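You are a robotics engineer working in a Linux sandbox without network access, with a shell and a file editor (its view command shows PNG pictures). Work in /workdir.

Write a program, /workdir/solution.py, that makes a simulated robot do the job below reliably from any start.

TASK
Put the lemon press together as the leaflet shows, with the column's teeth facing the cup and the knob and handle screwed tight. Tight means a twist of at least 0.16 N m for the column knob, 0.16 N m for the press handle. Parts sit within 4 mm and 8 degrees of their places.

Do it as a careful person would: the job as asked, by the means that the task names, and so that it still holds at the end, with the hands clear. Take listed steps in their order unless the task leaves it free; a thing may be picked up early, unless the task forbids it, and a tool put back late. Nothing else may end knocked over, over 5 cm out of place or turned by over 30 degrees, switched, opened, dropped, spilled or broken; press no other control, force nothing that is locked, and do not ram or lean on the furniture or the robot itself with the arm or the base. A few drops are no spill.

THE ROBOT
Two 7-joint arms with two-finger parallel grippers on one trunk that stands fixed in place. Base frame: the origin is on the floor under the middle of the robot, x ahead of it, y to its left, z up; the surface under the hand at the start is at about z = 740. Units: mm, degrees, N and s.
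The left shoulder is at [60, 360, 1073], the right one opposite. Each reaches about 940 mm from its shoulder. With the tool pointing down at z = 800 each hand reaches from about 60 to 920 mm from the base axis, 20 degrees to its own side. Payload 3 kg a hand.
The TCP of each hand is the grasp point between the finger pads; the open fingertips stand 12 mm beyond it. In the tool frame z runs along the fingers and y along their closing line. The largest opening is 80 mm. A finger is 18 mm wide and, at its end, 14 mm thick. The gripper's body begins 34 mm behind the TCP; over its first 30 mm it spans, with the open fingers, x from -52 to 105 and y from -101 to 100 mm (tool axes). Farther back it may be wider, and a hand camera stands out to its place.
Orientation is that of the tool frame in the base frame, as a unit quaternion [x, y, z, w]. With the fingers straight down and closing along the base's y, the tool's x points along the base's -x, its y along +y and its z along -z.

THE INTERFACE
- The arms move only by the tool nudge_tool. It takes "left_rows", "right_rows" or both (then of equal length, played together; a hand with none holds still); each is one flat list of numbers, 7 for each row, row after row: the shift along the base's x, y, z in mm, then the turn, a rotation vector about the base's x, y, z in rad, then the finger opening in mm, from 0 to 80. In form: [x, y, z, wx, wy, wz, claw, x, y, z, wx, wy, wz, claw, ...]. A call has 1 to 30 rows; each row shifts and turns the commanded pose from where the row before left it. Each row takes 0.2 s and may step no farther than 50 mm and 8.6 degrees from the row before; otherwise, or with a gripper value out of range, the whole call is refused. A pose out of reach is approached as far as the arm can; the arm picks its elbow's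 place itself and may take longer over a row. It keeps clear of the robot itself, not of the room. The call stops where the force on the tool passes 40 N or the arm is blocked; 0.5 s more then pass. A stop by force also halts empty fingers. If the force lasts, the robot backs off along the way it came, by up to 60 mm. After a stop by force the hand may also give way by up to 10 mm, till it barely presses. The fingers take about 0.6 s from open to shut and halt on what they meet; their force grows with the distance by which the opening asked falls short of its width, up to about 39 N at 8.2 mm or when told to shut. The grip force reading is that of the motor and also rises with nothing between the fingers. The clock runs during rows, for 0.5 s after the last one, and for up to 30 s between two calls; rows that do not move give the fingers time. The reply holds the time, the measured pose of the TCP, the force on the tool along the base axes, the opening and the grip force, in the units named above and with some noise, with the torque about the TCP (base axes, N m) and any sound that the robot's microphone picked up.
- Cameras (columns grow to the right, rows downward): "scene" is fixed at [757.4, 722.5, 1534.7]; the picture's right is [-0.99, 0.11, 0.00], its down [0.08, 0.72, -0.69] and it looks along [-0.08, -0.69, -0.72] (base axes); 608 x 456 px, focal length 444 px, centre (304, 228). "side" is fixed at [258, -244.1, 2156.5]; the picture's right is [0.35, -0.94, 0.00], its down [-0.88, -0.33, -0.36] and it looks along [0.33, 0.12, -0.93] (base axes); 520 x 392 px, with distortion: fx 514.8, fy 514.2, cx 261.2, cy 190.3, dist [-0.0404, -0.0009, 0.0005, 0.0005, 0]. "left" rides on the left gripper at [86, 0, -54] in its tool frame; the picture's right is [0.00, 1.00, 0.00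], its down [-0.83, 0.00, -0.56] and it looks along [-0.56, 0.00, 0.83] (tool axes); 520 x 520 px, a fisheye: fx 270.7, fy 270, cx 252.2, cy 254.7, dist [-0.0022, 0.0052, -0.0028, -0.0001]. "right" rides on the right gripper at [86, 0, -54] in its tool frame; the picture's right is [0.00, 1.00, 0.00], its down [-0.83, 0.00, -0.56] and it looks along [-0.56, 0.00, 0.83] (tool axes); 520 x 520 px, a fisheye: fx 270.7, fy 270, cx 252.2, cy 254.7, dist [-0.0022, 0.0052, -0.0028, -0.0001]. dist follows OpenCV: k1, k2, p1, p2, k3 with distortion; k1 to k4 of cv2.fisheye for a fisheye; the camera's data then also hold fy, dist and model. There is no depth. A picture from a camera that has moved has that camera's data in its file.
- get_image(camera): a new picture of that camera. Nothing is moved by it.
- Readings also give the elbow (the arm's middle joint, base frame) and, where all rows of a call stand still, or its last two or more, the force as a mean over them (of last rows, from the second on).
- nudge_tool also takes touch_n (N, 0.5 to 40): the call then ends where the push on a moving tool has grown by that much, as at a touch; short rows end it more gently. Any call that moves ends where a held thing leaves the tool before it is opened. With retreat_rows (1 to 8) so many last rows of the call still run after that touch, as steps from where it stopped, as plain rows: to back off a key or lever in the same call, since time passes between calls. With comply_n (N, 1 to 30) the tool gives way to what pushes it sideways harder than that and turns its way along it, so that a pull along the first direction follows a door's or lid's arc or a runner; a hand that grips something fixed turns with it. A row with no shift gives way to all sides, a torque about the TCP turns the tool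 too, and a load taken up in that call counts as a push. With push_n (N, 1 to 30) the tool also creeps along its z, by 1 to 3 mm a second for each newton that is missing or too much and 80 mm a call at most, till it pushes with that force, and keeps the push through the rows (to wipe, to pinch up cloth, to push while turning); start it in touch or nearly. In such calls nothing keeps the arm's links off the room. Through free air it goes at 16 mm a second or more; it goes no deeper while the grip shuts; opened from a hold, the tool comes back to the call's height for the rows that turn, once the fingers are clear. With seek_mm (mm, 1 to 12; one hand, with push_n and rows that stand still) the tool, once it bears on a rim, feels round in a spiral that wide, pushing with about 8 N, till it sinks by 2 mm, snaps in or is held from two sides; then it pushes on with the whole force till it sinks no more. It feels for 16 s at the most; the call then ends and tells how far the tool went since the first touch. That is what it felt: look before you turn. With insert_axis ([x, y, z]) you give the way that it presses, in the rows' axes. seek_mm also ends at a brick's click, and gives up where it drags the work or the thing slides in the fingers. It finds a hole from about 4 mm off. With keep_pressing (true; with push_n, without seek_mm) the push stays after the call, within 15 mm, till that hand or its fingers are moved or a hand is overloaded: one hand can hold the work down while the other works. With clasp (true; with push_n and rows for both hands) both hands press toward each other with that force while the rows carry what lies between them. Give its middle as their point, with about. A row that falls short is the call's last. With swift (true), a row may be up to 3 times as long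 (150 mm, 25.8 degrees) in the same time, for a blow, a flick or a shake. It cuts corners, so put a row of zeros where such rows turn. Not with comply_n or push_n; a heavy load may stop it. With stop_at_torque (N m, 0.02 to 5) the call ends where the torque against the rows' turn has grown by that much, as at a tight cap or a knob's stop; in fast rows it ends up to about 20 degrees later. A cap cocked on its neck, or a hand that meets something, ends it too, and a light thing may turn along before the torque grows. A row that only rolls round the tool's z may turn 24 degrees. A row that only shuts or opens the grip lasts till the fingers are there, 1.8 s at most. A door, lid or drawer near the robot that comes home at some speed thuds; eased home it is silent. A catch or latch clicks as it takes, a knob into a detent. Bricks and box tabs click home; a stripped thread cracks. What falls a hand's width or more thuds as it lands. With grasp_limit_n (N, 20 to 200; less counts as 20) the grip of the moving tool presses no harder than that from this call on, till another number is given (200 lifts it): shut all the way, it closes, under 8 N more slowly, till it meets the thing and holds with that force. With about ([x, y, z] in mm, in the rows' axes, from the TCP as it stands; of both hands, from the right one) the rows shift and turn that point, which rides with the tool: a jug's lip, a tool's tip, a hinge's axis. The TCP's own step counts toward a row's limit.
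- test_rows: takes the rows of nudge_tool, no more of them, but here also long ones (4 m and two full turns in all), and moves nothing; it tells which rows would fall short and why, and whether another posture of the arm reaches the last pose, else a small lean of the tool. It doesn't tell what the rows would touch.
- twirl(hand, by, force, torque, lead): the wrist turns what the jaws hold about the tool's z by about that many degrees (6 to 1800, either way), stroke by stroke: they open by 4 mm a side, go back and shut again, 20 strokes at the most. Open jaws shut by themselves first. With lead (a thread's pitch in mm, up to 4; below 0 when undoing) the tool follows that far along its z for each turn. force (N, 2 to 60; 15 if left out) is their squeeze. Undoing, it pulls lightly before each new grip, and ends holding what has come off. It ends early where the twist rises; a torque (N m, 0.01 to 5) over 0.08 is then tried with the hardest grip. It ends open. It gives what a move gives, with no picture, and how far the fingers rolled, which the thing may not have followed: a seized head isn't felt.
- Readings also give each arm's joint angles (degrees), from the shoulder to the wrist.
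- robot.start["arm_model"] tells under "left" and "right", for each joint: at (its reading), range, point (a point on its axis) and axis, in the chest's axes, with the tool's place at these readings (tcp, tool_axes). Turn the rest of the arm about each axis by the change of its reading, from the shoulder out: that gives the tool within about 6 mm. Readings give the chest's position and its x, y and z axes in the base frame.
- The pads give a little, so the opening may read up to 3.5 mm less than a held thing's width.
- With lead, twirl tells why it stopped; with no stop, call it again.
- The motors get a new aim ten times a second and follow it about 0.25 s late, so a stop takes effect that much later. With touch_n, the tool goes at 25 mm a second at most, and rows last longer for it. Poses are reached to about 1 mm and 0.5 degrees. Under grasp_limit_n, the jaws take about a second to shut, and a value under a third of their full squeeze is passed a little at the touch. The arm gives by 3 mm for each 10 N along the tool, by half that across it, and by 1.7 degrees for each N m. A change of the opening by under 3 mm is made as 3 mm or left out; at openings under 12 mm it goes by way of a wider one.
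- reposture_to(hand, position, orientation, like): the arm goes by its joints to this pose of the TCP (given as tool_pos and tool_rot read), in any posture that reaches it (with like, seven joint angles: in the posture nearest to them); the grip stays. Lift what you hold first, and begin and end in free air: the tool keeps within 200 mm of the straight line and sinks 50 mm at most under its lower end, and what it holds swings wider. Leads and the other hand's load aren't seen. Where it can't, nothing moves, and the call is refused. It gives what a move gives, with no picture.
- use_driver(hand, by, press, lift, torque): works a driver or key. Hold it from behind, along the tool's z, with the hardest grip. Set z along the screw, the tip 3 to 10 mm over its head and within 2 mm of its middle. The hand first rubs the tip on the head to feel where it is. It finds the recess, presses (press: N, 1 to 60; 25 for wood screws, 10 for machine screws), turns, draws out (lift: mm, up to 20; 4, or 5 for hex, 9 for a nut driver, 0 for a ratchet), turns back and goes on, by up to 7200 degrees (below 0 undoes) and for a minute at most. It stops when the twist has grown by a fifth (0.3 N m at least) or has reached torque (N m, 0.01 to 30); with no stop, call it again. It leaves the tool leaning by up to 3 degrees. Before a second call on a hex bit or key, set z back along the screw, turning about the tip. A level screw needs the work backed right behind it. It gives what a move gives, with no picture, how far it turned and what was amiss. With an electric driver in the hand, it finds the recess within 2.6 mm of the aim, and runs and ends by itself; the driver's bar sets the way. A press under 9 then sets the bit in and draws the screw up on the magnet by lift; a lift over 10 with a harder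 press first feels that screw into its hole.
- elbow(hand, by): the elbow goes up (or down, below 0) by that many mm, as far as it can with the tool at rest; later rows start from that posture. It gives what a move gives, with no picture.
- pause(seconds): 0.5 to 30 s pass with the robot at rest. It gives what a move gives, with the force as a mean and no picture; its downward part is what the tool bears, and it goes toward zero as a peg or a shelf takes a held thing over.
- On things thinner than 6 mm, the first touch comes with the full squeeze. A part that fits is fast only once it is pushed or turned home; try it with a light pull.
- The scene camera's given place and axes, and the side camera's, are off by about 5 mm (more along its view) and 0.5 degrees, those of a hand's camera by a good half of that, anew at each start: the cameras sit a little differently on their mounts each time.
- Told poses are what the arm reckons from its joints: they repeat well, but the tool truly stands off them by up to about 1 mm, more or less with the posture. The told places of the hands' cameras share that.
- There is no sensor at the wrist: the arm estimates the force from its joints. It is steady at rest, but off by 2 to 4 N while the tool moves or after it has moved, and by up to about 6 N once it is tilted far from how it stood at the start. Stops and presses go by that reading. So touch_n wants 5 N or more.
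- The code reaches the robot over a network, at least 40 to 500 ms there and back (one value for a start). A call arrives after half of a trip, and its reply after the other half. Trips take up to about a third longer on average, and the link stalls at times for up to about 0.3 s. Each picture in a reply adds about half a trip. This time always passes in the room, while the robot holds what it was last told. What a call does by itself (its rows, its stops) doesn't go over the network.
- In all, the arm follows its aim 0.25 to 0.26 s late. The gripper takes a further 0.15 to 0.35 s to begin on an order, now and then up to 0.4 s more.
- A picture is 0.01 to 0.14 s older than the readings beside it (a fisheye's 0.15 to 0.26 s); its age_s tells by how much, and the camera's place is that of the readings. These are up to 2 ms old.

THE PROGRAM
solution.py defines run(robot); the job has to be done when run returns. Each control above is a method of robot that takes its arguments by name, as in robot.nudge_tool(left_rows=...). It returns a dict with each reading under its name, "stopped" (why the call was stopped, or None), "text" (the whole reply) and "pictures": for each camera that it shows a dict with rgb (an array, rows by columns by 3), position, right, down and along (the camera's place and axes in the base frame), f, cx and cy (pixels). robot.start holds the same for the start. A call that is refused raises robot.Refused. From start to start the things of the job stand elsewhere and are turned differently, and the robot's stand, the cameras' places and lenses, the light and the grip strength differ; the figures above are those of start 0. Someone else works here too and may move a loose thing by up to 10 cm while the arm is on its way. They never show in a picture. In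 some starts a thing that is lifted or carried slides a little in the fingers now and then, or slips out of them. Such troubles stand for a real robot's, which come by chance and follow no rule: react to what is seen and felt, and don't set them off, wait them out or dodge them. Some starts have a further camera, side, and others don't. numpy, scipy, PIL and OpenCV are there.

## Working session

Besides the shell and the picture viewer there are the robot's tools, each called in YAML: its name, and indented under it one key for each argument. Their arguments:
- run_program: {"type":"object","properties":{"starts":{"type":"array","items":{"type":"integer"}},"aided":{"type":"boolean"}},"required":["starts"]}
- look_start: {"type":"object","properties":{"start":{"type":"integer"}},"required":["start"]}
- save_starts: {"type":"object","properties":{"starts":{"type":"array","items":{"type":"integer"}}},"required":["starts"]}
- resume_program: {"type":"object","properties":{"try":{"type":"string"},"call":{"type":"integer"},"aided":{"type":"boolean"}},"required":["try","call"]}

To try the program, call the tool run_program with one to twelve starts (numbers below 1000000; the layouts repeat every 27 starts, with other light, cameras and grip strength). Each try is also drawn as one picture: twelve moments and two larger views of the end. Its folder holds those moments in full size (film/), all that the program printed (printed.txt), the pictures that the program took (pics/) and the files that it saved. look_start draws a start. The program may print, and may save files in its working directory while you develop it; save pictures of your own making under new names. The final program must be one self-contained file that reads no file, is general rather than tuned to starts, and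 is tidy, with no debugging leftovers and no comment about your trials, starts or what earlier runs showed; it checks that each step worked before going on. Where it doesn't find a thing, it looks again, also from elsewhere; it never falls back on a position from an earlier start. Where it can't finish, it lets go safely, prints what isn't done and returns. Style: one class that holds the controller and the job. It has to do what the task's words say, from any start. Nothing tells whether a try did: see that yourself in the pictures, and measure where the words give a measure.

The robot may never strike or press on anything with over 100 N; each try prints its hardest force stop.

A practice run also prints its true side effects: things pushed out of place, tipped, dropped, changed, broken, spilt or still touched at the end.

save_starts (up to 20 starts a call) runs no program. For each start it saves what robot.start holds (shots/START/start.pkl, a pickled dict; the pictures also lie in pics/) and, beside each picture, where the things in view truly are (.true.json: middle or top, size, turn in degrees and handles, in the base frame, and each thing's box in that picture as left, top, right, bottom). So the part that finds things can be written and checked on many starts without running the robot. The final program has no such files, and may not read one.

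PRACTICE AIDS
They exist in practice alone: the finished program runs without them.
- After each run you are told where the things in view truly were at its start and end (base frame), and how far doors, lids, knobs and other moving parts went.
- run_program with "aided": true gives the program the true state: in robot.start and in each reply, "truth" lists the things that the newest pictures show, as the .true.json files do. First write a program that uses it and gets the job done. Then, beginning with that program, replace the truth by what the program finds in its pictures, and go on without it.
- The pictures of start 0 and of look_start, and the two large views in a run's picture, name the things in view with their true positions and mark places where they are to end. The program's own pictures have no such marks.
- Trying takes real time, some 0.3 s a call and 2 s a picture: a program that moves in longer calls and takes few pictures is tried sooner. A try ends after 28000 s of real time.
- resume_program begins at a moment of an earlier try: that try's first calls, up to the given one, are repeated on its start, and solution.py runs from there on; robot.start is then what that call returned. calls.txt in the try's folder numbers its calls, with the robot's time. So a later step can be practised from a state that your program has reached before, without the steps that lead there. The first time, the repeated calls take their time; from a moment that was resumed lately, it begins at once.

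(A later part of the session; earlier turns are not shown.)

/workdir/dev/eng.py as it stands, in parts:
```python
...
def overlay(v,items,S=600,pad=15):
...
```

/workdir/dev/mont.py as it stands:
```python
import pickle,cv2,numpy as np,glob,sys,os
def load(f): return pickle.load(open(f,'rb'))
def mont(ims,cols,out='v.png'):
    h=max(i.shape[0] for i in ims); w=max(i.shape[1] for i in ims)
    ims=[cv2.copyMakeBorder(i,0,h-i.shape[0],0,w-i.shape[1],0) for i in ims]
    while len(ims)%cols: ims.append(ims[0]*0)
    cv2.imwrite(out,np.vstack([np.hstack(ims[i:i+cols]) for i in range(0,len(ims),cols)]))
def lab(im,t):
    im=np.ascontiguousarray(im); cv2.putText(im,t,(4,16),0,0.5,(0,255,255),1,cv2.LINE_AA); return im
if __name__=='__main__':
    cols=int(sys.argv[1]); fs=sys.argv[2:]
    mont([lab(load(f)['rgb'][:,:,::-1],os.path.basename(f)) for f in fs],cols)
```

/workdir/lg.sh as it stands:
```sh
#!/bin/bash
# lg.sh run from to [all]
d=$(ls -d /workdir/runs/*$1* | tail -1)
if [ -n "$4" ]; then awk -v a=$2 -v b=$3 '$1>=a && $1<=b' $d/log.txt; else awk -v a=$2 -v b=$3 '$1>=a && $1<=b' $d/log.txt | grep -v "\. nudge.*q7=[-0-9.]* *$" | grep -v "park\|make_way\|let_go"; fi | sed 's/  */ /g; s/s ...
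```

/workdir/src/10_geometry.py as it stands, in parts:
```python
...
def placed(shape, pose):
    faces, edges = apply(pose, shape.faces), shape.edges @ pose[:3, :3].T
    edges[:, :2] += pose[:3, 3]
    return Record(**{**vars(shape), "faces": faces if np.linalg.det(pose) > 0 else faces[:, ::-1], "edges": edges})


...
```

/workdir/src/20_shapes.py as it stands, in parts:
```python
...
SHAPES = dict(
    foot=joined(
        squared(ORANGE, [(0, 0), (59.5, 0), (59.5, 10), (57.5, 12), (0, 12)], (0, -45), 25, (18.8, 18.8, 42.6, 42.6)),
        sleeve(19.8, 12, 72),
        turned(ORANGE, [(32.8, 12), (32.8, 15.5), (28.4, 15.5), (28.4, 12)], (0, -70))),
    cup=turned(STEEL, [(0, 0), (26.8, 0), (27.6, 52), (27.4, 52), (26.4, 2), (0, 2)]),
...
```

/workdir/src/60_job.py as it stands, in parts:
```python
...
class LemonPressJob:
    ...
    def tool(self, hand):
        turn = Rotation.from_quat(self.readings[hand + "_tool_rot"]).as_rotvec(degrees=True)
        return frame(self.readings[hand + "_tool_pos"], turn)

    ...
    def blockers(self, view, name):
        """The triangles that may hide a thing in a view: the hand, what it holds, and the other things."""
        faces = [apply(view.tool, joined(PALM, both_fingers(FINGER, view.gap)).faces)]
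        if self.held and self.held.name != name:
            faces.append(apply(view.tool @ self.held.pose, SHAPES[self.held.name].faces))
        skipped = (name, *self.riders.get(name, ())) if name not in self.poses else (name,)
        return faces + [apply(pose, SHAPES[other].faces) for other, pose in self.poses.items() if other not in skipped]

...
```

```bash
cd /workdir && ./lg.sh 019_start30 58 80 all; echo ....; ./lg.sh 019_start30 180 200 all; echo ...; ./lg.sh 019_start30 350 396 all | grep -v "fit\|locate.*2 0.30"
```

```text
 58 111.8 fit m0.68 s0.80 d[-0.2 -0.5 0.1] r[-0.1 0.3 0. ]
 58 111.8 locate cup [v58] [4 0.30 0.30 3] 20 = True (658.5,458.9,739.9 y0.0 t0.3) ERR(0.7,-0.1,-0.2 y-132) truetilt 0 z740.0
 59 113.9 . nudge l (659.0,459.2,810.3 y29.5 t0.3) g77.1 F[0.0, 0.2, 1.2] T[-0.17, 0.03, 0.09] q7=15.3 
 60 115.1 . nudge l (658.9,459.2,810.2 y30.1 t0.3) g77.1 F[0.3, -0.1, 1.4] T[-0.1, 0.06, 0.1] q7=15.7 
 61 116.2 . nudge l (658.4,458.4,809.3 y30.1 t0.7) g77.1 F[0.0, 0.9, 1.1] T[-0.13, 0.14, 0.05] q7=16.1 
 62 117.4 . nudge l (658.4,459.0,810.4 y30.0 t0.2) g77.1 F[0.5, 0.5, 0.9] T[-0.15, 0.16, -0.05] q7=16.1 
 63 119.8 . nudge l (658.4,459.1,779.4 y30.1 t0.4) g77.1 F[0.5, 0.3, 0.9] T[-0.17, -0.01, 0.07] q7=15.3 {'touch_n': 8} 
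 64 121.0 . nudge l (658.4,459.1,779.5 y29.5 t0.8) g77.1 F[0.8, 0.9, 1.0] T[-0.24, 0.0, 0.06] q7=15.2 
 65 122.2 . nudge l (659.2,458.6,780.7 y30.1 t0.2) g77.1 F[0.2, 1.1, 0.3] T[-0.26, -0.09, 0.0] q7=15.8 
 66 123.4 . nudge l (658.4,459.1,779.4 y30.1 t0.4) g77.1 F[0.5, 0.3, 0.6] T[-0.21, -0.06, -0.02] q7=15.3 
 67 124.7 . nudge l (658.4,459.2,779.4 y30.1 t0.3) g77.1 F[0.6, 0.0, 0.6] T[-0.18, -0.06, -0.02] q7=15.3 
 68 126.6 . nudge l (658.9,459.1,779.8 y30.1 t0.4) g54.1 F[0.0, 0.2, 0.9] T[-0.25, -0.1, -0.04] q7=15.3 
 69 128.4 . nudge l (658.9,459.5,801.9 y30.1 t0.4) g54.1 F[-0.7, -0.5, -0.8] T[-0.15, -0.2, -0.17] q7=15.6 
 70 128.4 fit m0.69 s0.69 d[-1. -0.1 -0.5] r[ 0.1 0.4 -0. ]
 70 128.4 fit m0.69 s0.69 d[-1.1 -0.1 -0.4] r[ 0.1 0.4 -0.1]
 70 128.4 locate_held [v70] = True inhand [-0.6 -0.1 39.4] world(659.3,459.5,762.5 y0.0 t0.7) ERR(0.6,0.6,0.2 y-132) truetilt 0 z762.0
 70 128.4 < pick = True 
 70 128.4 > lower <cup left cost 0.0 goal(632.6,56.5,753.0 y-40.0 t0.3) hold(0.0,0.0,40.0 y30.0 t0.0)> foot
 71 130.4 . nudge l (659.0,459.5,819.3 y30.1 t0.4) g44.2 F[0.2, 1.1, -0.5] T[-0.27, 0.0, -0.15] q7=15.9 STOP row 2 (left hand): the held thing left the tool; the commanded pose is now the measured one
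 72 134.4 . nudge l (640.6,105.1,819.1 y-9.8 t0.3) g0.0 F[-0.1, -0.1, 1.0] T[-0.11, 0.13, -0.06] q7=16.4 
 74 136.4 . nudge l (632.6,57.0,818.6 y-10.1 t0.3) g0.0 F[0.3, 0.1, 0.5] T[-0.09, -0.05, -0.06] q7=20.4 
 75 137.6 . nudge l (632.4,56.6,811.8 y-9.8 t0.3) g0.0 F[0.9, -0.7, 1.6] T[-0.04, -0.06, 0.03] q7=20.8 
 76 137.6 fit m0.21 s0.52 d[-0.3 0.2 -0.9] r[ 0.1 0.6 -0. ]
 76 137.6 fit m0.30 s0.51 d[ 2.7 0.1 -2.2] r[0.1 7.2 0.2]
 76 137.6 locate_held [v73 v76] = False inhand [-0.6 -0.1 39.4] world(633.1,56.3,772.4 y-39.9 t0.1) ERR(-29.9,-413.8,32.3 y-170) truetilt 0 z740.0
 76 137.6 < lower = False 
 76 137.6 > let_go left
 77 140.2 . nudge l (632.4,56.5,812.0 y-9.8 t0.3) g63.4 F[0.9, -0.7, 1.8] T[-0.04, -0.06, 0.04] q7=20.8 
 78 142.2 . nudge l (631.6,56.7,857.2 y-9.8 t0.3) g63.4 F[0.6, 0.2, -0.3] T[-0.21, 0.08, -0.15] q7=20.5 
 78 142.2 < let_go = None 
 79 143.8 . nudge l (623.7,7.5,857.1 y-9.8 t0.3) g63.4 F[1.0, -0.3, -0.7] T[-0.09, 0.13, 0.04] q7=24.9 
....
 180 298.4 . nudge l (653.6,287.5,784.6 y-38.3 t0.7) g32.0 F[0.0, 0.1, -0.3] T[-0.12, -0.07, -0.07] q7=-31.0 
 181 299.6 . nudge l (653.7,287.1,784.2 y-37.8 t0.7) g32.0 F[0.1, -0.3, -0.7] T[-0.09, -0.05, -0.04] q7=-30.6 
 182 301.8 . nudge l (654.1,286.3,755.5 y-37.7 t0.3) g32.0 F[0.7, 0.3, 0.7] T[-0.21, 0.03, 0.03] q7=-29.9 {'touch_n': 8} 
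 183 303.0 . nudge l (653.8,286.3,754.5 y-37.7 t0.3) g32.0 F[1.1, -0.2, 0.4] T[-0.15, 0.08, 0.05] q7=-29.9 
 184 304.2 . nudge l (653.5,287.2,754.6 y-38.1 t0.6) g32.0 F[1.3, -0.5, 0.2] T[-0.07, 0.1, -0.04] q7=-30.4 
 185 305.4 . nudge l (654.4,286.6,754.4 y-38.1 t0.6) g32.0 F[0.7, -0.4, -0.3] T[-0.1, 0.07, -0.04] q7=-30.3 
 186 306.6 . nudge l (653.4,287.3,754.6 y-37.6 t0.6) g32.0 F[0.6, -0.6, -0.3] T[-0.03, 0.06, 0.0] q7=-29.9 
 187 308.0 . nudge l (653.2,287.2,754.6 y-37.6 t0.6) g10.2 F[0.0, -1.1, -0.4] T[-0.03, -0.03, -0.04] q7=-29.9 
 188 309.9 . nudge l (653.4,286.9,776.7 y-37.6 t0.7) g10.2 F[0.0, -0.5, -3.5] T[-0.34, 0.05, -0.23] q7=-30.2 
 189 309.9 fit m0.69 s0.58 d[ 0.5 -0.4 0.3] r[-0.5 -0.4 -0.7]
 189 309.9 fit m0.69 s0.59 d[ 0.5 -0.4 0.4] r[-0.6 -0.3 -0.8]
 189 309.9 locate_held [v189] = True inhand [61. 75.3 14.2] world(651.1,383.6,762.0 y22.9 t1.1) ERR(1.0,0.5,-0.4 y-1) truetilt 0 z762.0
 189 309.9 < pick = True 
 189 309.9 > lower <arm left cost 1.0 goal(701.3,44.2,834.9 y-99.9 t0.1) hold(-35.5,-90.5,14.0 y-60.0 t0.0)> column
 190 313.1 . nudge l (653.1,287.0,975.2 y-37.6 t0.4) g10.2 F[0.7, -0.1, -2.2] T[-0.34, 0.12, -0.1] q7=-30.3 
 191 314.8 . nudge l (639.5,248.2,976.2 y-70.7 t0.3) g0.0 F[-0.4, 0.5, 1.2] T[-0.14, 0.03, -0.06] q7=-58.5 STOP row 5 (left hand): the held thing left the tool; the commanded pose is now the measured 
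 192 316.0 . nudge l (639.3,248.3,982.2 y-70.7 t0.3) g0.0 F[0.1, 0.2, -0.3] T[-0.18, -0.01, -0.2] q7=-58.5 
 193 319.6 . nudge l (635.7,46.1,982.5 y-160.4 t0.7) g0.0 F[-0.2, 0.2, 1.1] T[-0.15, 0.02, -0.1] q7=-124.5 
 195 321.7 . nudge l (618.7,95.0,983.2 y-160.3 t0.5) g0.0 F[1.2, -0.3, 0.0] T[-0.16, 0.11, -0.08] q7=-128.7 
 196 321.7 fit m0.15 s0.58 d[-1.1 0.2 -0.6] r[-0. 0.1 0.5]
 196 321.7 fit m0.16 s0.58 d[3.3 0.2 0.6] r[ 0.2 6.2 -0.7]
 196 321.7 locate_held [v194 v196] = False inhand [61. 75.3 14.2] world(701.5,44.8,969.1 y-99.9 t0.1) ERR(-31.9,-235.8,228.9 y-96) truetilt 0 z740.0
 196 321.7 < lower = False 
 196 321.7 > let_go left
 197 323.9 . nudge l (618.6,95.0,983.2 y-160.3 t0.6) g18.9 F[1.2, -0.4, 0.3] T[-0.14, 0.1, -0.07] q7=-128.7 
 198 325.9 . nudge l (618.0,94.6,1027.6 y-160.3 t0.6) g18.9 F[-0.8, -0.2, -1.0] T[-0.09, -0.06, -0.19] q7=-129.8 
 198 325.9 < let_go = None 
 199 327.3 . nudge l (601.8,141.8,1028.5 y-160.3 t0.6) g18.9 F[0.3, -1.3, 0.0] T[-0.04, -0.05, -0.13] q7=-135.0 
...
 351 541.8 feasible [<spring left cost 8.5 goal(701.4,44.8,891.6 y-9.6 t0.2) hold(0.0,0.0,33.0 y-60.0 t0.0)> = None 
 351 541.8 > set_aside spring
 352 541.8 feasible [<spring left cost 9.1 goal(705.0,200.0,740.0 y0.0 t0.0) hold(0.0,0.0,33.0 y-60.0 t0.0)> = <spring left cost 9.1 goal(705.0,200.0,740.0 y0.0 t0.0) hold(0.0,0.0,33.0 y-60.0 t0.0)> 
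 352 541.8 > put_down <spring left cost 9.1 goal(705.0,200.0,740.0 y0.0 t0.0) hold(0.0,0.0,33.0 y-60.0 t0.0)>
 352 541.8 > pick <spring left cost 9.1 goal(705.0,200.0,740.0 y0.0 t0.0) hold(0.0,0.0,33.0 y-60.0 t0.0)>
 352 541.8 > park right
 353 553.3 . nudge r (590.3,27.7,1080.8 y125.6 t13.8) g44.8 F[0.3, 0.4, 0.6] T[0.12, 0.13, -0.09] q7=-94.7 
 354 556.9 . nudge r (508.5,-181.9,1080.2 y47.0 t5.1) g44.8 F[0.8, -0.9, 0.4] T[0.15, 0.03, 0.19] q7=-8.0 STOP row 14 (right hand): the arm was blocked (forearm on something outside); the commanded po
 354 556.9 < park = None 
 355 561.0 . nudge l (814.1,185.7,1080.1 y-58.2 t0.2) g57.3 F[-0.3, 0.7, -0.2] T[-0.22, -0.06, -0.13] q7=-43.9 
 356 563.4 . nudge l (827.0,180.6,828.3 y-60.0 t0.1) g57.3 F[0.0, 0.1, -0.5] T[-0.12, -0.03, -0.09] q7=-44.2 
 357 563.4 locate spring [v357] [4 0.30 0.30 3] 20 = True (826.3,180.4,740.1 y-0.0 t0.2) ERR(0.2,0.5,1.5 y72) truetilt 0 z740.0
 358 565.5 . nudge l (826.3,181.0,803.2 y-60.0 t0.1) g57.3 F[0.0, 0.0, -1.5] T[-0.16, -0.09, -0.05] q7=-44.2 
 359 566.7 . nudge l (826.0,180.5,803.0 y-60.1 t0.4) g57.3 F[0.1, 0.4, -1.2] T[-0.27, -0.06, 0.01] q7=-44.4 
 360 567.9 . nudge l (826.0,180.5,802.9 y-60.1 t0.4) g57.3 F[0.3, 0.4, -1.0] T[-0.26, -0.04, 0.01] q7=-44.4 
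 361 569.1 . nudge l (825.9,180.7,802.6 y-60.1 t0.3) g57.3 F[-0.5, -0.1, -0.8] T[-0.17, -0.08, 0.03] q7=-44.2 
 362 571.3 . nudge l (826.8,180.3,773.4 y-60.1 t0.4) g57.3 F[1.7, 0.1, 0.2] T[-0.18, 0.02, 0.04] q7=-44.6 {'touch_n': 8} 
 363 572.5 . nudge l (826.1,181.0,773.6 y-59.6 t0.5) g57.3 F[1.9, -0.6, 0.7] T[-0.11, 0.06, 0.02] q7=-44.1 
 364 574.5 . nudge l (826.6,180.0,772.8 y-60.1 t0.2) g57.3 F[0.6, -0.9, 0.8] T[-0.08, -0.07, -0.04] q7=-44.3 
 365 575.7 . nudge l (825.8,179.7,771.6 y-60.1 t0.3) g57.3 F[0.4, -0.4, 0.0] T[-0.13, -0.11, 0.01] q7=-44.5 
 366 576.9 . nudge l (826.5,180.7,773.8 y-60.1 t0.3) g57.3 F[0.7, -0.4, -0.4] T[-0.15, -0.1, -0.01] q7=-44.6 
 367 578.6 . nudge l (826.4,180.8,773.5 y-60.1 t0.1) g34.6 F[0.8, 0.4, 0.4] T[-0.21, -0.06, -0.01] q7=-44.4 
 368 580.3 . nudge l (826.7,180.9,795.8 y-60.1 t0.2) g24.6 F[0.5, -0.7, -0.6] T[-0.19, -0.05, -0.06] q7=-44.4 STOP row 5 (left hand): the held thing left the tool; the commanded pose is now the measur
 369 580.3 locate_held [v369] = True inhand [ 1.1 1.2 33.5] world(827.3,182.4,762.3 y-0.0 t1.5) ERR(0.4,-0.0,23.4 y74) truetilt 0 z740.0
 369 580.3 < pick = True 
 369 580.3 > lower <spring left cost 9.1 goal(705.0,200.0,740.0 y0.0 t0.0) hold(0.0,0.0,33.0 y-60.0 t0.0)> None
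 370 582.6 . nudge l (826.5,181.5,872.9 y-60.1 t0.2) g0.0 F[0.3, -1.0, -1.1] T[-0.13, 0.08, 0.04] q7=-44.4 
 371 584.8 . nudge l (703.7,199.5,872.4 y-60.2 t1.8) g0.0 F[0.6, -1.2, -0.6] T[0.03, -0.01, -0.1] q7=-43.2 
 372 586.6 . nudge l (705.0,199.0,788.4 y-60.2 t1.4) g0.0 F[1.5, 0.4, 0.4] T[-0.15, 0.18, -0.07] q7=-42.4 
 373 586.6 locate_held [v373] = False inhand [ 1.1 1.2 33.5] world(705.5,199.8,754.9 y-0.1 t0.5) ERR(-121.4,17.7,16.2 y74) truetilt 0 z740.0
 373 586.6 < lower = False 
 373 586.6 > let_go left
 374 588.7 . nudge l (704.6,198.7,788.5 y-60.2 t1.5) g43.8 F[1.5, 0.7, 0.5] T[-0.16, 0.16, -0.09] q7=-42.4 
 375 590.7 . nudge l (705.0,199.2,833.8 y-60.0 t1.5) g43.8 F[0.2, 0.3, -0.5] T[-0.13, 0.05, -0.17] q7=-42.8 
 375 590.7 < let_go = None 
 376 592.1 . nudge l (660.9,174.5,834.0 y-60.0 t1.6) g43.8 F[1.4, 0.2, 0.4] T[-0.09, 0.13, -0.05] q7=-39.2 
 378 593.8 . nudge l (661.6,173.8,874.1 y-60.0 t1.6) g43.8 F[0.6, 0.0, -0.1] T[-0.12, -0.04, -0.09] q7=-39.7 
 379 595.4 . nudge l (747.5,224.6,872.5 y-60.0 t1.5) g43.8 F[1.0, -0.6, 0.0] T[-0.05, 0.03, 0.11] q7=-46.1 
 380 595.4 locate spring [v377 v380] [2.50 3 2.50 3] 20 = False (705.3,199.8,724.9 y-0.1 t0.5) ERR(-121.6,17.8,-13.8 y74) truetilt 0 z740.0
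 380 595.4 < put_down = False 
 380 595.4 < set_aside = False cpu3
 380 595.4 < add_part = False cpu4
 380 595.4 > survey 
 380 595.4 > park right
 381 597.0 . nudge r (507.3,-182.0,1079.9 y46.6 t5.4) g44.8 F[2.0, 0.9, 0.5] T[-0.06, 0.24, 0.03] q7=-7.6 STOP row 2 (right hand): the arm was blocked (forearm on something outside); the commanded pos
 381 597.0 < park = None 
 382 599.0 . nudge l (748.3,224.9,1040.5 y-60.2 t1.6) g79.7 F[0.2, -0.3, -0.7] T[-0.06, -0.03, -0.14] q7=-46.9 
 383 602.0 . nudge l (560.3,289.7,1039.2 y0.1 t0.3) g79.7 F[1.8, -0.4, -0.2] T[0.04, 0.19, -0.12] q7=7.9 
 385 604.5 . nudge l (640.0,470.3,1039.8 y-0.2 t0.4) g20.2 F[0.2, -1.1, 0.4] T[0.02, 0.0, 0.0] q7=-11.7 
 387 608.1 . nudge l (790.3,280.6,1041.2 y0.1 t0.3) g50.2 F[1.2, 0.2, -0.7] T[-0.08, 0.01, -0.13] q7=6.7 
 389 611.6 . nudge l (659.9,89.1,1040.1 y0.1 t0.3) g80.0 F[0.4, 1.3, 0.2] T[-0.13, -0.04, -0.03] q7=26.1 
 390 611.6 > park left
 391 613.3 . nudge l (659.3,89.1,1080.2 y0.1 t0.1) g80.0 F[0.9, 0.4, -0.9] T[-0.14, 0.03, -0.02] q7=26.0 
 392 616.2 . nudge l (460.3,370.0,1079.4 y0.1 t0.2) g80.0 F[0.5, -0.6, 0.6] T[-0.1, -0.03, -0.05] q7=1.5 
 392 616.2 < park = None 
 393 617.7 . nudge r (521.4,-200.9,1079.9 y34.4 t4.1) g79.7 F[1.4, 0.1, 0.2] T[-0.06, 0.22, -0.07] q7=-0.1 STOP row 4 (right hand): the arm was blocked; the commanded pose is now the measured one 
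 395 620.4 . nudge r (639.7,-360.9,1079.9 y-0.1 t0.3) g20.2 F[0.4, 0.1, 0.3] T[-0.12, 0.12, 0.05] q7=-12.0 
```

View /workdir/runs/019_start30/film.png

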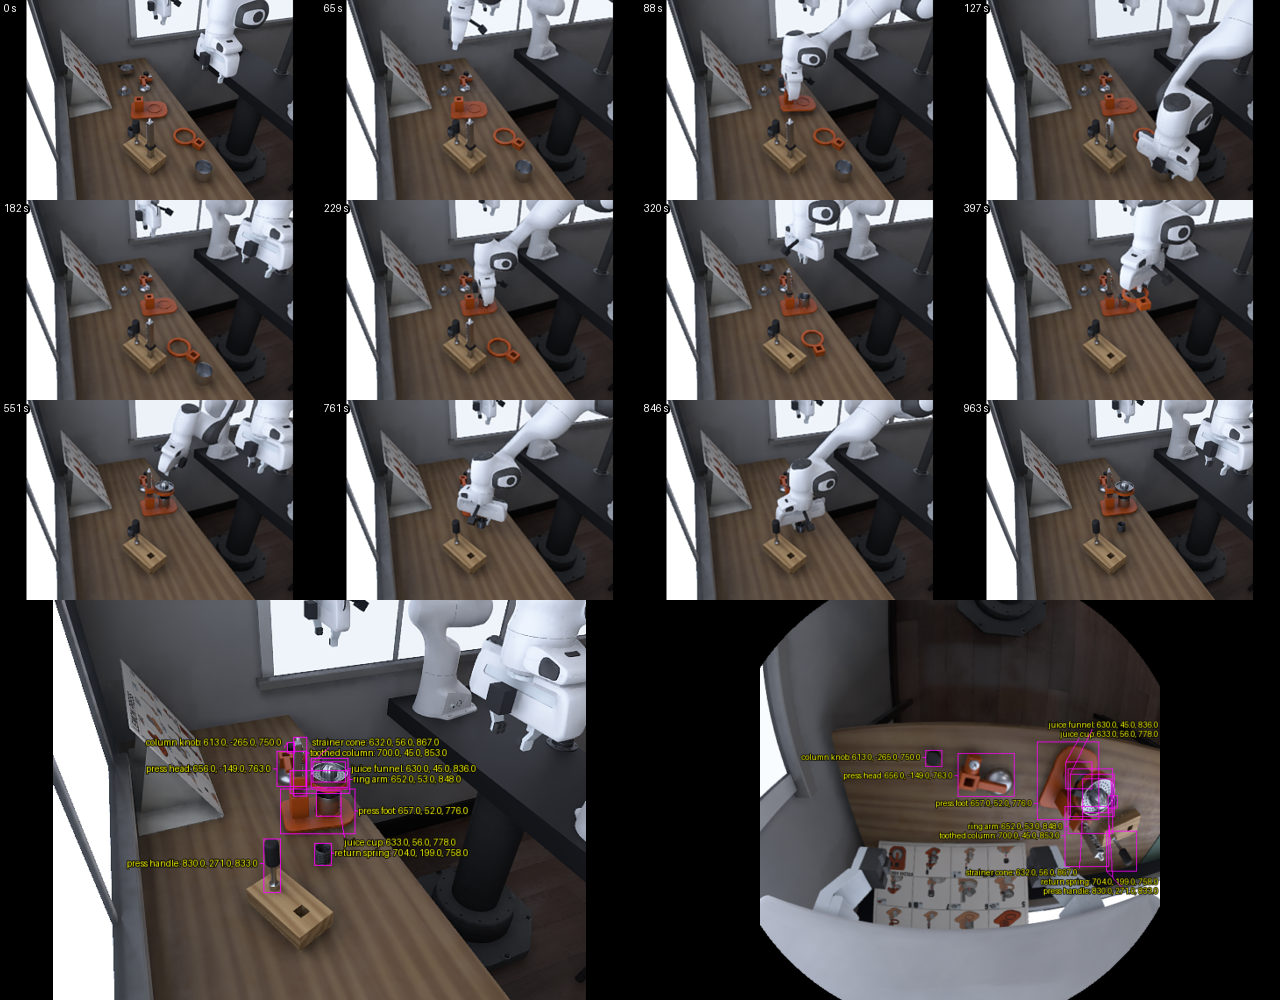

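```bash
cd /workdir && ./lg.sh 019_start28 128 160 | grep -v "fit\|feasible\|> p\|2 0.30"; echo; ./lg.sh 019_start28 195 240 | grep -v "feasible\|> p\|2 0.30"; echo;  ./lg.sh 019_start31 165 200 | grep -v "feasible\|> p\|2 0.30"; grep -h "locate strainer\|locate funnel\|locate spring" runs/019_*/log.txt | grep -v "2 0.30" | sed 's/  */ /g' | cut -c1-190
```

```text
 130 192.9 locate column [v128 v130] [2.50 3 2.50 3] 20 = True (700.1,85.6,752.3 y-119.4 t0.7) ERR(0.1,-0.1,0.2 y1) truetilt 0 z752.0
 130 192.9 < put_down = True 
 130 192.9 in_place column = True 
 130 192.9 < add_part = True 
 130 192.9 > add_part arm
 130 192.9 hindrances arm dict = [] 
 134 198.7 locate arm [v134] [4 0.30 0.30 3] 20 = False (696.6,264.8,740.2 y-132.3 t0.0) ERR(-23.8,-52.2,0.2 y-3) truetilt 0 z740.0
 134 198.7 < pick = False 
 134 198.7 < put_down = False 
 134 198.7 < add_part = False 
 134 198.7 > survey 
 153 221.4 search arm arr [v137 v139 v141 v143 v147 v149 v151 v153] = None (734.0,344.7,740.3 y-128.0 t0.0) ERR(0.3,1.8,0.3 y0) truetilt 0 z740.0
 153 221.4 < survey = None cpu7
 153 221.4 > add_part arm
 153 221.4 hindrances arm dict = [] 
 158 235.2 locate arm [v158] [4 0.30 0.30 3] 20 = True (733.8,343.6,740.3 y-128.0 t0.3) ERR(0.1,0.9,-0.2 y-0) truetilt 0 z740.0

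 201 294.6 fit m0.72 s0.30 d[0.4 0.1 0. ] r[-0.2 -0.5 -0. ]
 201 294.6 fit m0.74 s0.30 d[ 1.8 0.1 -1. ] r[-0.4 -0.2 -0.1]
 201 294.6 locate_held [v201] = True inhand [-43.4 0.6 55.7] world(676.2,-382.5,762.5 y148.4 t0.3) ERR(0.6,-0.6,0.5 y-1) truetilt 0 z762.0
 201 294.6 < pick = True 
 201 294.6 > lower <funnel right cost 3.5 goal(641.2,121.4,811.0 y-119.9 t2.3) hold(54.0,0.0,46.0 y180.0 t12.0)> arm
 209 307.0 fit m0.70 s0.30 d[ 0.7 -0. -0.4] r[0.5 0.5 0.3]
 209 307.0 fit m0.75 s0.29 d[ 0.8 0. -0.5] r[ 0.2 -0.4 -0. ]
 209 307.0 locate_held [v204 v206 v209] = True inhand [-42.9 0.5 54.9] world(638.9,122.7,862.2 y-120.0 t2.6) ERR(0.2,0.5,3.0 y-0) truetilt 3 z859.0
 209 307.0 fit m0.74 s0.73 d[ 0.8 -0. 0.4] r[-0.4 0.1 0.3]
 209 307.0 locate arm [v204 v206 v209] [1.50 0.80 0.70 1.20] = True (700.6,86.3,837.3 y-119.6 t1.9) ERR(0.6,-1.3,0.4 y0) truetilt 2 z833.0
 214 315.0 . nudge r (613.1,75.2,857.9 y60.1 t11.7) g13.6 F[-0.2, -2.3, 0.2] T[0.2, 0.0, 0.03] q7=-14.8 {'touch_n': 7} STOP row 13 (right hand): TOUCH
 214 315.0 < lower = True 
 222 322.9 fit m0.73 s0.67 d[-1.4 1.9 -0.7] r[ 1. 0.5 -1.5]
 222 322.9 locate funnel [v219 v222] [2.50 3 2.50 3] 20 = True (643.2,120.6,812.0 y-121.4 t3.1) ERR(2.0,0.4,1.8 y-1) truetilt 2 z810.0
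 222 322.9 < put_down = True 
 222 322.9 in_place funnel = False 
 222 322.9 < add_part = False 
 222 322.9 > add_part funnel
 222 322.9 hindrances funnel dict = [] 
 227 325.7 fit m0.73 s0.67 d[ 0.6 -0.1 0.1] r[0. 0. 0.6]
 227 325.7 locate funnel [v227] [4 0.30 0.30 3] 20 = True (642.8,120.2,812.1 y-120.9 t3.1) ERR(1.7,-0.1,1.9 y-1) truetilt 2 z810.0
 232 332.6 . nudge r (612.6,74.2,857.0 y59.5 t13.4) g35.6 F[-1.1, -1.5, 0.3] T[0.03, -0.08, 0.01] q7=-13.4 {'touch_n': 8} 
 235 335.4 fit m0.82 s0.30 d[-0.4 0.1 -0.9] r[-0.3 0.1 -0. ]
 235 335.4 fit m0.83 s0.30 d[-0.1 0.1 -1.1] r[-0.5 0.2 -0.2]
 235 335.4 locate_held [v235] = True inhand [-43.5 0.3 55.6] world(641.5,120.2,834.8 y-120.8 t2.7) ERR(0.6,-0.0,2.6 y-1) truetilt 2 z832.0
 235 335.4 < pick = True 
 235 335.4 > lower <funnel right cost 6.0 goal(640.5,120.5,811.9 y-119.6 t1.9) hold(54.0,0.0,46.0 y180.0 t12.0)> arm

 167 272.7 > set_aside funnel
 173 288.7 fit m0.74 s0.65 d[-0.6 0.3 0.2] r[-0. 0.2 0.2]
 173 288.7 locate funnel [v173] [4 0.30 0.30 3] 20 = True (688.1,-304.2,740.3 y151.7 t0.2) ERR(0.2,0.2,0.2 y-0) truetilt 0 z740.0
 178 296.9 . nudge r (640.0,-278.3,785.4 y-27.9 t0.1) g35.2 F[-1.7, -1.4, 1.3] T[0.09, -0.15, 0.13] q7=32.5 {'touch_n': 8} 
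 185 304.8 fit m0.67 s0.15 d[ 0. -0. -0.2] r[-0.1 -0.6 -0. ]
 185 304.8 fit m0.70 s0.18 d[ 0.6 -0.1 -0.6] r[-0.5 -0.1 -0.6]
 185 304.8 locate_held [v185] = True inhand [-55.3 0.2 45.7] world(688.5,-304.6,762.2 y151.8 t0.7) ERR(0.4,-0.1,1.2 y-0) truetilt 0 z761.0
 185 304.8 < pick = True 
 185 304.8 > lower <funnel right cost 3.6 goal(680.0,-300.0,740.0 y-135.0 t0.0) hold(54.0,0.0,46.0 y180.0 t0.0)> None
 188 309.8 fit m0.88 s0.17 d[ 0.2 -0.1 -0.2] r[0. 0.8 0.1]
 188 309.8 fit m0.81 s0.19 d[ 0.9 0. -0.7] r[-0.5 0.6 -0.8]
 188 309.8 locate_held [v188] = True inhand [-54.4 0. 46.2] world(679.1,-300.1,755.2 y-134.6 t0.7) ERR(0.5,1.0,2.1 y-1) truetilt 1 z753.0
 193 316.9 . nudge r (642.2,-339.0,786.1 y44.7 t0.3) g13.6 F[-1.1, -1.0, 1.7] T[0.03, -0.04, 0.07] q7=-36.5 {'touch_n': 7} STOP row 4 (right hand): TOUCH
 193 316.9 < lower = True 
 199 323.7 fit m0.73 s0.66 d[ 0.6 -0.1 0. ] r[ 0.1 -0.9 0. ]
 199 323.7 locate funnel [v197 v199] [2.50 3 2.50 3] 20 = True (680.5,-301.0,740.2 y-135.2 t0.8) ERR(-0.3,0.4,0.1 y-0) truetilt 0 z740.0
 199 323.7 < put_down = True 
 199 323.7 < set_aside = True 
 199 323.7 < add_part = False 
 199 323.7 > add_part funnel
 199 323.7 hindrances funnel dict = [] 
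 225 370.1 locate funnel [v225] [4 0.30 0.30 3] 20 = True (696.4,-389.3,740.1 y-153.9 t0.3) ERR(0.3,-0.1,0.1 y0) truetilt 0 z740.0
 253 415.4 locate funnel [v251 v253] [2.50 3 2.50 3] 20 = True (641.5,-101.5,812.5 y-58.1 t2.2) ERR(0.6,-1.4,2.3 y-0) truetilt 2 z810.0
 257 422.1 locate strainer [v257] [4 0.30 0.30 3] 20 = True (814.9,-141.3,740.7 y0.0 t0.2) ERR(-0.0,0.7,0.6 y-98) truetilt 0 z740.0
 273 447.4 locate funnel [v268 v270 v273] [1.50 0.80 0.70 1.20] = True (640.2,-100.6,813.2 y-57.6 t2.4) ERR(-0.7,-0.6,3.0 y0) truetilt 2 z810.0
 284 463.2 locate strainer [v282 v284] [2.50 3 2.50 3] 20 = True (638.4,-102.5,852.6 y2.6 t1.9) ERR(-0.5,1.1,4.4 y-98) truetilt 2 z847.0
 288 467.4 locate strainer [v288] [4 0.30 0.30 3] 20 = True (638.6,-103.3,852.5 y2.6 t2.0) ERR(-0.4,0.3,4.2 y-98) truetilt 2 z847.0
 308 495.3 locate funnel [v303 v305 v308] [1.50 0.80 0.70 1.20] = True (640.7,-101.4,813.3 y-57.6 t2.5) ERR(-1.2,-0.5,3.1 y-1) truetilt 2 z810.0
 317 508.3 locate strainer [v315 v317] [2.50 3 2.50 3] 20 = False (639.6,-102.5,850.6 y2.5 t2.5) ERR(0.0,0.1,2.0 y-98) truetilt 2 z847.0
 192 284.0 locate funnel [v192] [4 0.30 0.30 3] 20 = True (676.2,-382.8,739.9 y148.4 t0.3) ERR(0.8,-0.9,-0.1 y-2) truetilt 0 z740.0
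 222 322.9 locate funnel [v219 v222] [2.50 3 2.50 3] 20 = True (643.2,120.6,812.0 y-121.4 t3.1) ERR(2.0,0.4,1.8 y-1) truetilt 2 z810.0
 227 325.7 locate funnel [v227] [4 0.30 0.30 3] 20 = True (642.8,120.2,812.1 y-120.9 t3.1) ERR(1.7,-0.1,1.9 y-1) truetilt 2 z810.0
 255 359.8 locate funnel [v253 v255] [2.50 3 2.50 3] 20 = True (643.1,119.5,812.2 y-121.0 t4.0) ERR(1.8,-0.3,1.9 y-2) truetilt 2 z810.0
 259 361.5 locate funnel [v259] [4 0.30 0.30 3] 20 = True (642.7,118.5,812.2 y-120.4 t3.9) ERR(1.5,-1.3,1.9 y-1) truetilt 2 z810.0
 287 394.5 locate funnel [v285 v287] [2.50 3 2.50 3] 20 = True (643.2,120.6,812.5 y-120.5 t3.0) ERR(1.3,-0.6,2.3 y-1) truetilt 2 z810.0
 292 397.4 locate funnel [v292] [4 0.30 0.30 3] 20 = True (643.0,120.9,812.6 y-119.8 t3.1) ERR(1.2,-0.4,2.4 y-1) truetilt 2 z810.0
 324 435.1 locate funnel [v322 v324] [2.50 3 2.50 3] 20 = True (642.2,121.4,812.4 y-121.0 t3.0) ERR(1.2,-0.8,2.2 y-1) truetilt 2 z810.0
 328 440.8 locate strainer [v328] [4 0.30 0.30 3] 20 = True (720.6,-202.2,740.5 y0.0 t0.1) ERR(0.6,-0.1,0.4 y55) truetilt 0 z740.0
 345 462.9 locate funnel [v340 v342 v345] [1.50 0.80 0.70 1.20] = True (639.9,123.1,813.9 y-119.2 t2.8) ERR(-0.8,0.6,3.7 y1) truetilt 2 z810.0
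 356 476.0 locate strainer [v354 v356] [2.50 3 2.50 3] 20 = False (638.6,124.0,851.1 y30.9 t2.8) ERR(-0.2,0.4,2.3 y55) truetilt 2 z847.0
 268 447.2 locate funnel [v268] [4 0.30 0.30 3] 20 = True (711.9,-308.8,740.2 y-49.9 t0.5) ERR(0.2,-0.6,0.2 y0) truetilt 0 z740.0
 297 491.0 locate funnel [v295 v297] [2.50 3 2.50 3] 20 = True (632.8,55.0,812.7 y-99.1 t3.1) ERR(-0.2,-0.6,2.5 y-0) truetilt 2 z810.0
 301 497.5 locate strainer [v301] [4 0.30 0.30 3] 20 = True (778.9,-136.3,740.4 y0.0 t0.1) ERR(-0.1,0.8,0.3 y138) truetilt 0 z740.0
 321 526.8 locate funnel [v316 v318 v321] [1.50 0.80 0.70 1.20] = True (633.1,55.5,813.6 y-99.5 t2.2) ERR(0.3,-0.3,3.4 y-0) truetilt 2 z810.0
 332 541.8 locate strainer [v330 v332] [2.50 3 2.50 3] 20 = True (632.8,55.6,849.9 y5.6 t2.3) ERR(0.1,-0.4,1.5 y138) truetilt 2 z847.0
 357 563.4 locate spring [v357] [4 0.30 0.30 3] 20 = True (826.3,180.4,740.1 y-0.0 t0.2) ERR(0.2,0.5,1.5 y72) truetilt 0 z740.0
 380 595.4 locate spring [v377 v380] [2.50 3 2.50 3] 20 = False (705.3,199.8,724.9 y-0.1 t0.5) ERR(-121.6,17.8,-13.8 y74) truetilt 0 z740.0
 424 648.2 locate spring [v424] [4 0.30 0.30 3] 20 = True (827.9,182.1,740.0 y-0.0 t0.2) ERR(0.9,0.2,1.5 y74) truetilt 0 z740.0
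 451 684.2 locate spring [v449 v451] [2.50 3 2.50 3] 20 = False (706.2,199.9,711.0 y-29.9 t0.3) ERR(1.1,-0.1,-27.6 y74) truetilt 0 z740.0
 496 742.1 locate spring [v496] [4 0.30 0.30 3] 20 = True (705.6,200.5,739.9 y-0.0 t0.1) ERR(0.6,0.5,1.4 y104) truetilt 0 z740.0
 523 778.0 locate spring [v520 v523] [2.50 3 2.50 3] 20 = False (706.1,199.5,710.0 y0.1 t0.4) ERR(-0.9,-1.4,-28.6 y104) truetilt 0 z740.0
 568 836.5 locate spring [v568] [4 0.30 0.30 3] 20 = True (707.2,200.9,740.1 y0.0 t0.1) ERR(0.2,-0.0,1.5 y104) truetilt 0 z740.0
 590 864.8 locate spring [v588 v590] [2.50 3 2.50 3] 20 = False (705.7,199.7,711.1 y0.1 t0.3) ERR(0.6,-0.2,-27.4 y104) truetilt 0 z740.0
 635 919.3 locate spring [v635] [4 0.30 0.30 3] 20 = True (706.2,201.1,740.1 y0.0 t0.1) ERR(1.2,1.1,1.5 y104) truetilt 0 z740.0
 662 953.5 locate spring [v660 v662] [2.50 3 2.50 3] 20 = True (703.6,200.1,710.4 y0.1 t0.5) ERR(-0.3,1.3,-28.3 y104) truetilt 0 z740.0
 173 288.7 locate funnel [v173] [4 0.30 0.30 3] 20 = True (688.1,-304.2,740.3 y151.7 t0.2) ERR(0.2,0.2,0.2 y-0) truetilt 0 z740.0
 199 323.7 locate funnel [v197 v199] [2.50 3 2.50 3] 20 = True (680.5,-301.0,740.2 y-135.2 t0.8) ERR(-0.3,0.4,0.1 y-0) truetilt 0 z740.0
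 203 327.9 locate funnel [v203] [4 0.30 0.30 3] 20 = True (680.4,-302.1,740.3 y-134.9 t0.6) ERR(-0.4,-0.8,0.3 y0) truetilt 0 z740.0
 230 368.4 locate funnel [v228 v230] [2.50 3 2.50 3] 20 = True (634.2,37.2,813.1 y-99.7 t2.5) ERR(0.2,0.0,2.0 y-1) truetilt 2 z811.0
 236 381.3 locate strainer [v236] [4 0.30 0.30 3] 20 = True (882.9,116.0,740.4 y0.0 t0.1) ERR(-0.1,-1.0,0.3 y36) truetilt 0 z740.0
 256 410.7 locate funnel [v251 v253 v256] [1.50 0.80 0.70 1.20] = True (634.0,35.7,813.2 y-99.3 t3.1) ERR(-0.1,-1.1,2.0 y-0) truetilt 2 z811.0
 267 425.9 locate strainer [v265 v267] [2.50 3 2.50 3] 20 = False (632.5,35.7,850.3 y-9.3 t3.2) ERR(-0.4,-1.0,1.4 y37) truetilt 2 z847.0
```

```bash
cd /workdir && cat > dev/rp.py <<'EOF'
from eng import *
np.set_printoptions(suppress=True,precision=2,linewidth=200)
def rd(run): return sorted(glob.glob(f'/workdir/runs/*{run}'))[-1]
def RV(run,n):
    d=load(f'{rd(run)}/v{n:04d}.pkl'); v=Record(**d['view']); v.rgb=v.rgb.astype(np.float32); v.id=f'{run[-7:]},{n}'; v.state=d; v.truth=d['truth']; return v
def JOB(v):
    J=LemonPressJob(Record(start={})); d=v.state; J.poses=dict(d['poses']); J.held=d['held']; J.mounts=d['mounts']; J.riders=d['riders']; J.table=d['table']; J.site=d['site']; return J
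def show(v,name,pose=None,S=500,pad=15):
    J=JOB(v)
    if pose is None: pose=v.tool@J.held.pose if J.held and J.held.name==name else J.poses[name]
    return overlay(v,[(placed(SHAPES[name],pose),J.blockers(v,name))],S,pad)
if __name__=='__main__':
    ims=[]
    for a in sys.argv[2:]:
        run,n,name=a.split(','); v=RV(run,int(n))
        ims.append(lab(cv2.resize(v.rgb[:,:,::-1].astype(np.uint8),(500,500)),v.id) if name=='raw' else show(v,name))
    mont(ims,int(sys.argv[1]),'/workdir/v.png')
EOF
export OMP_NUM_THREADS=1; python3 dev/rp.py 3 019_start27,234,funnel 019_start27,242,funnel 019_start27,282,strainer 019_start27,284,strainer 019_start27,288,strainer 019_start27,273,strainer
```

```text
(no output)
```

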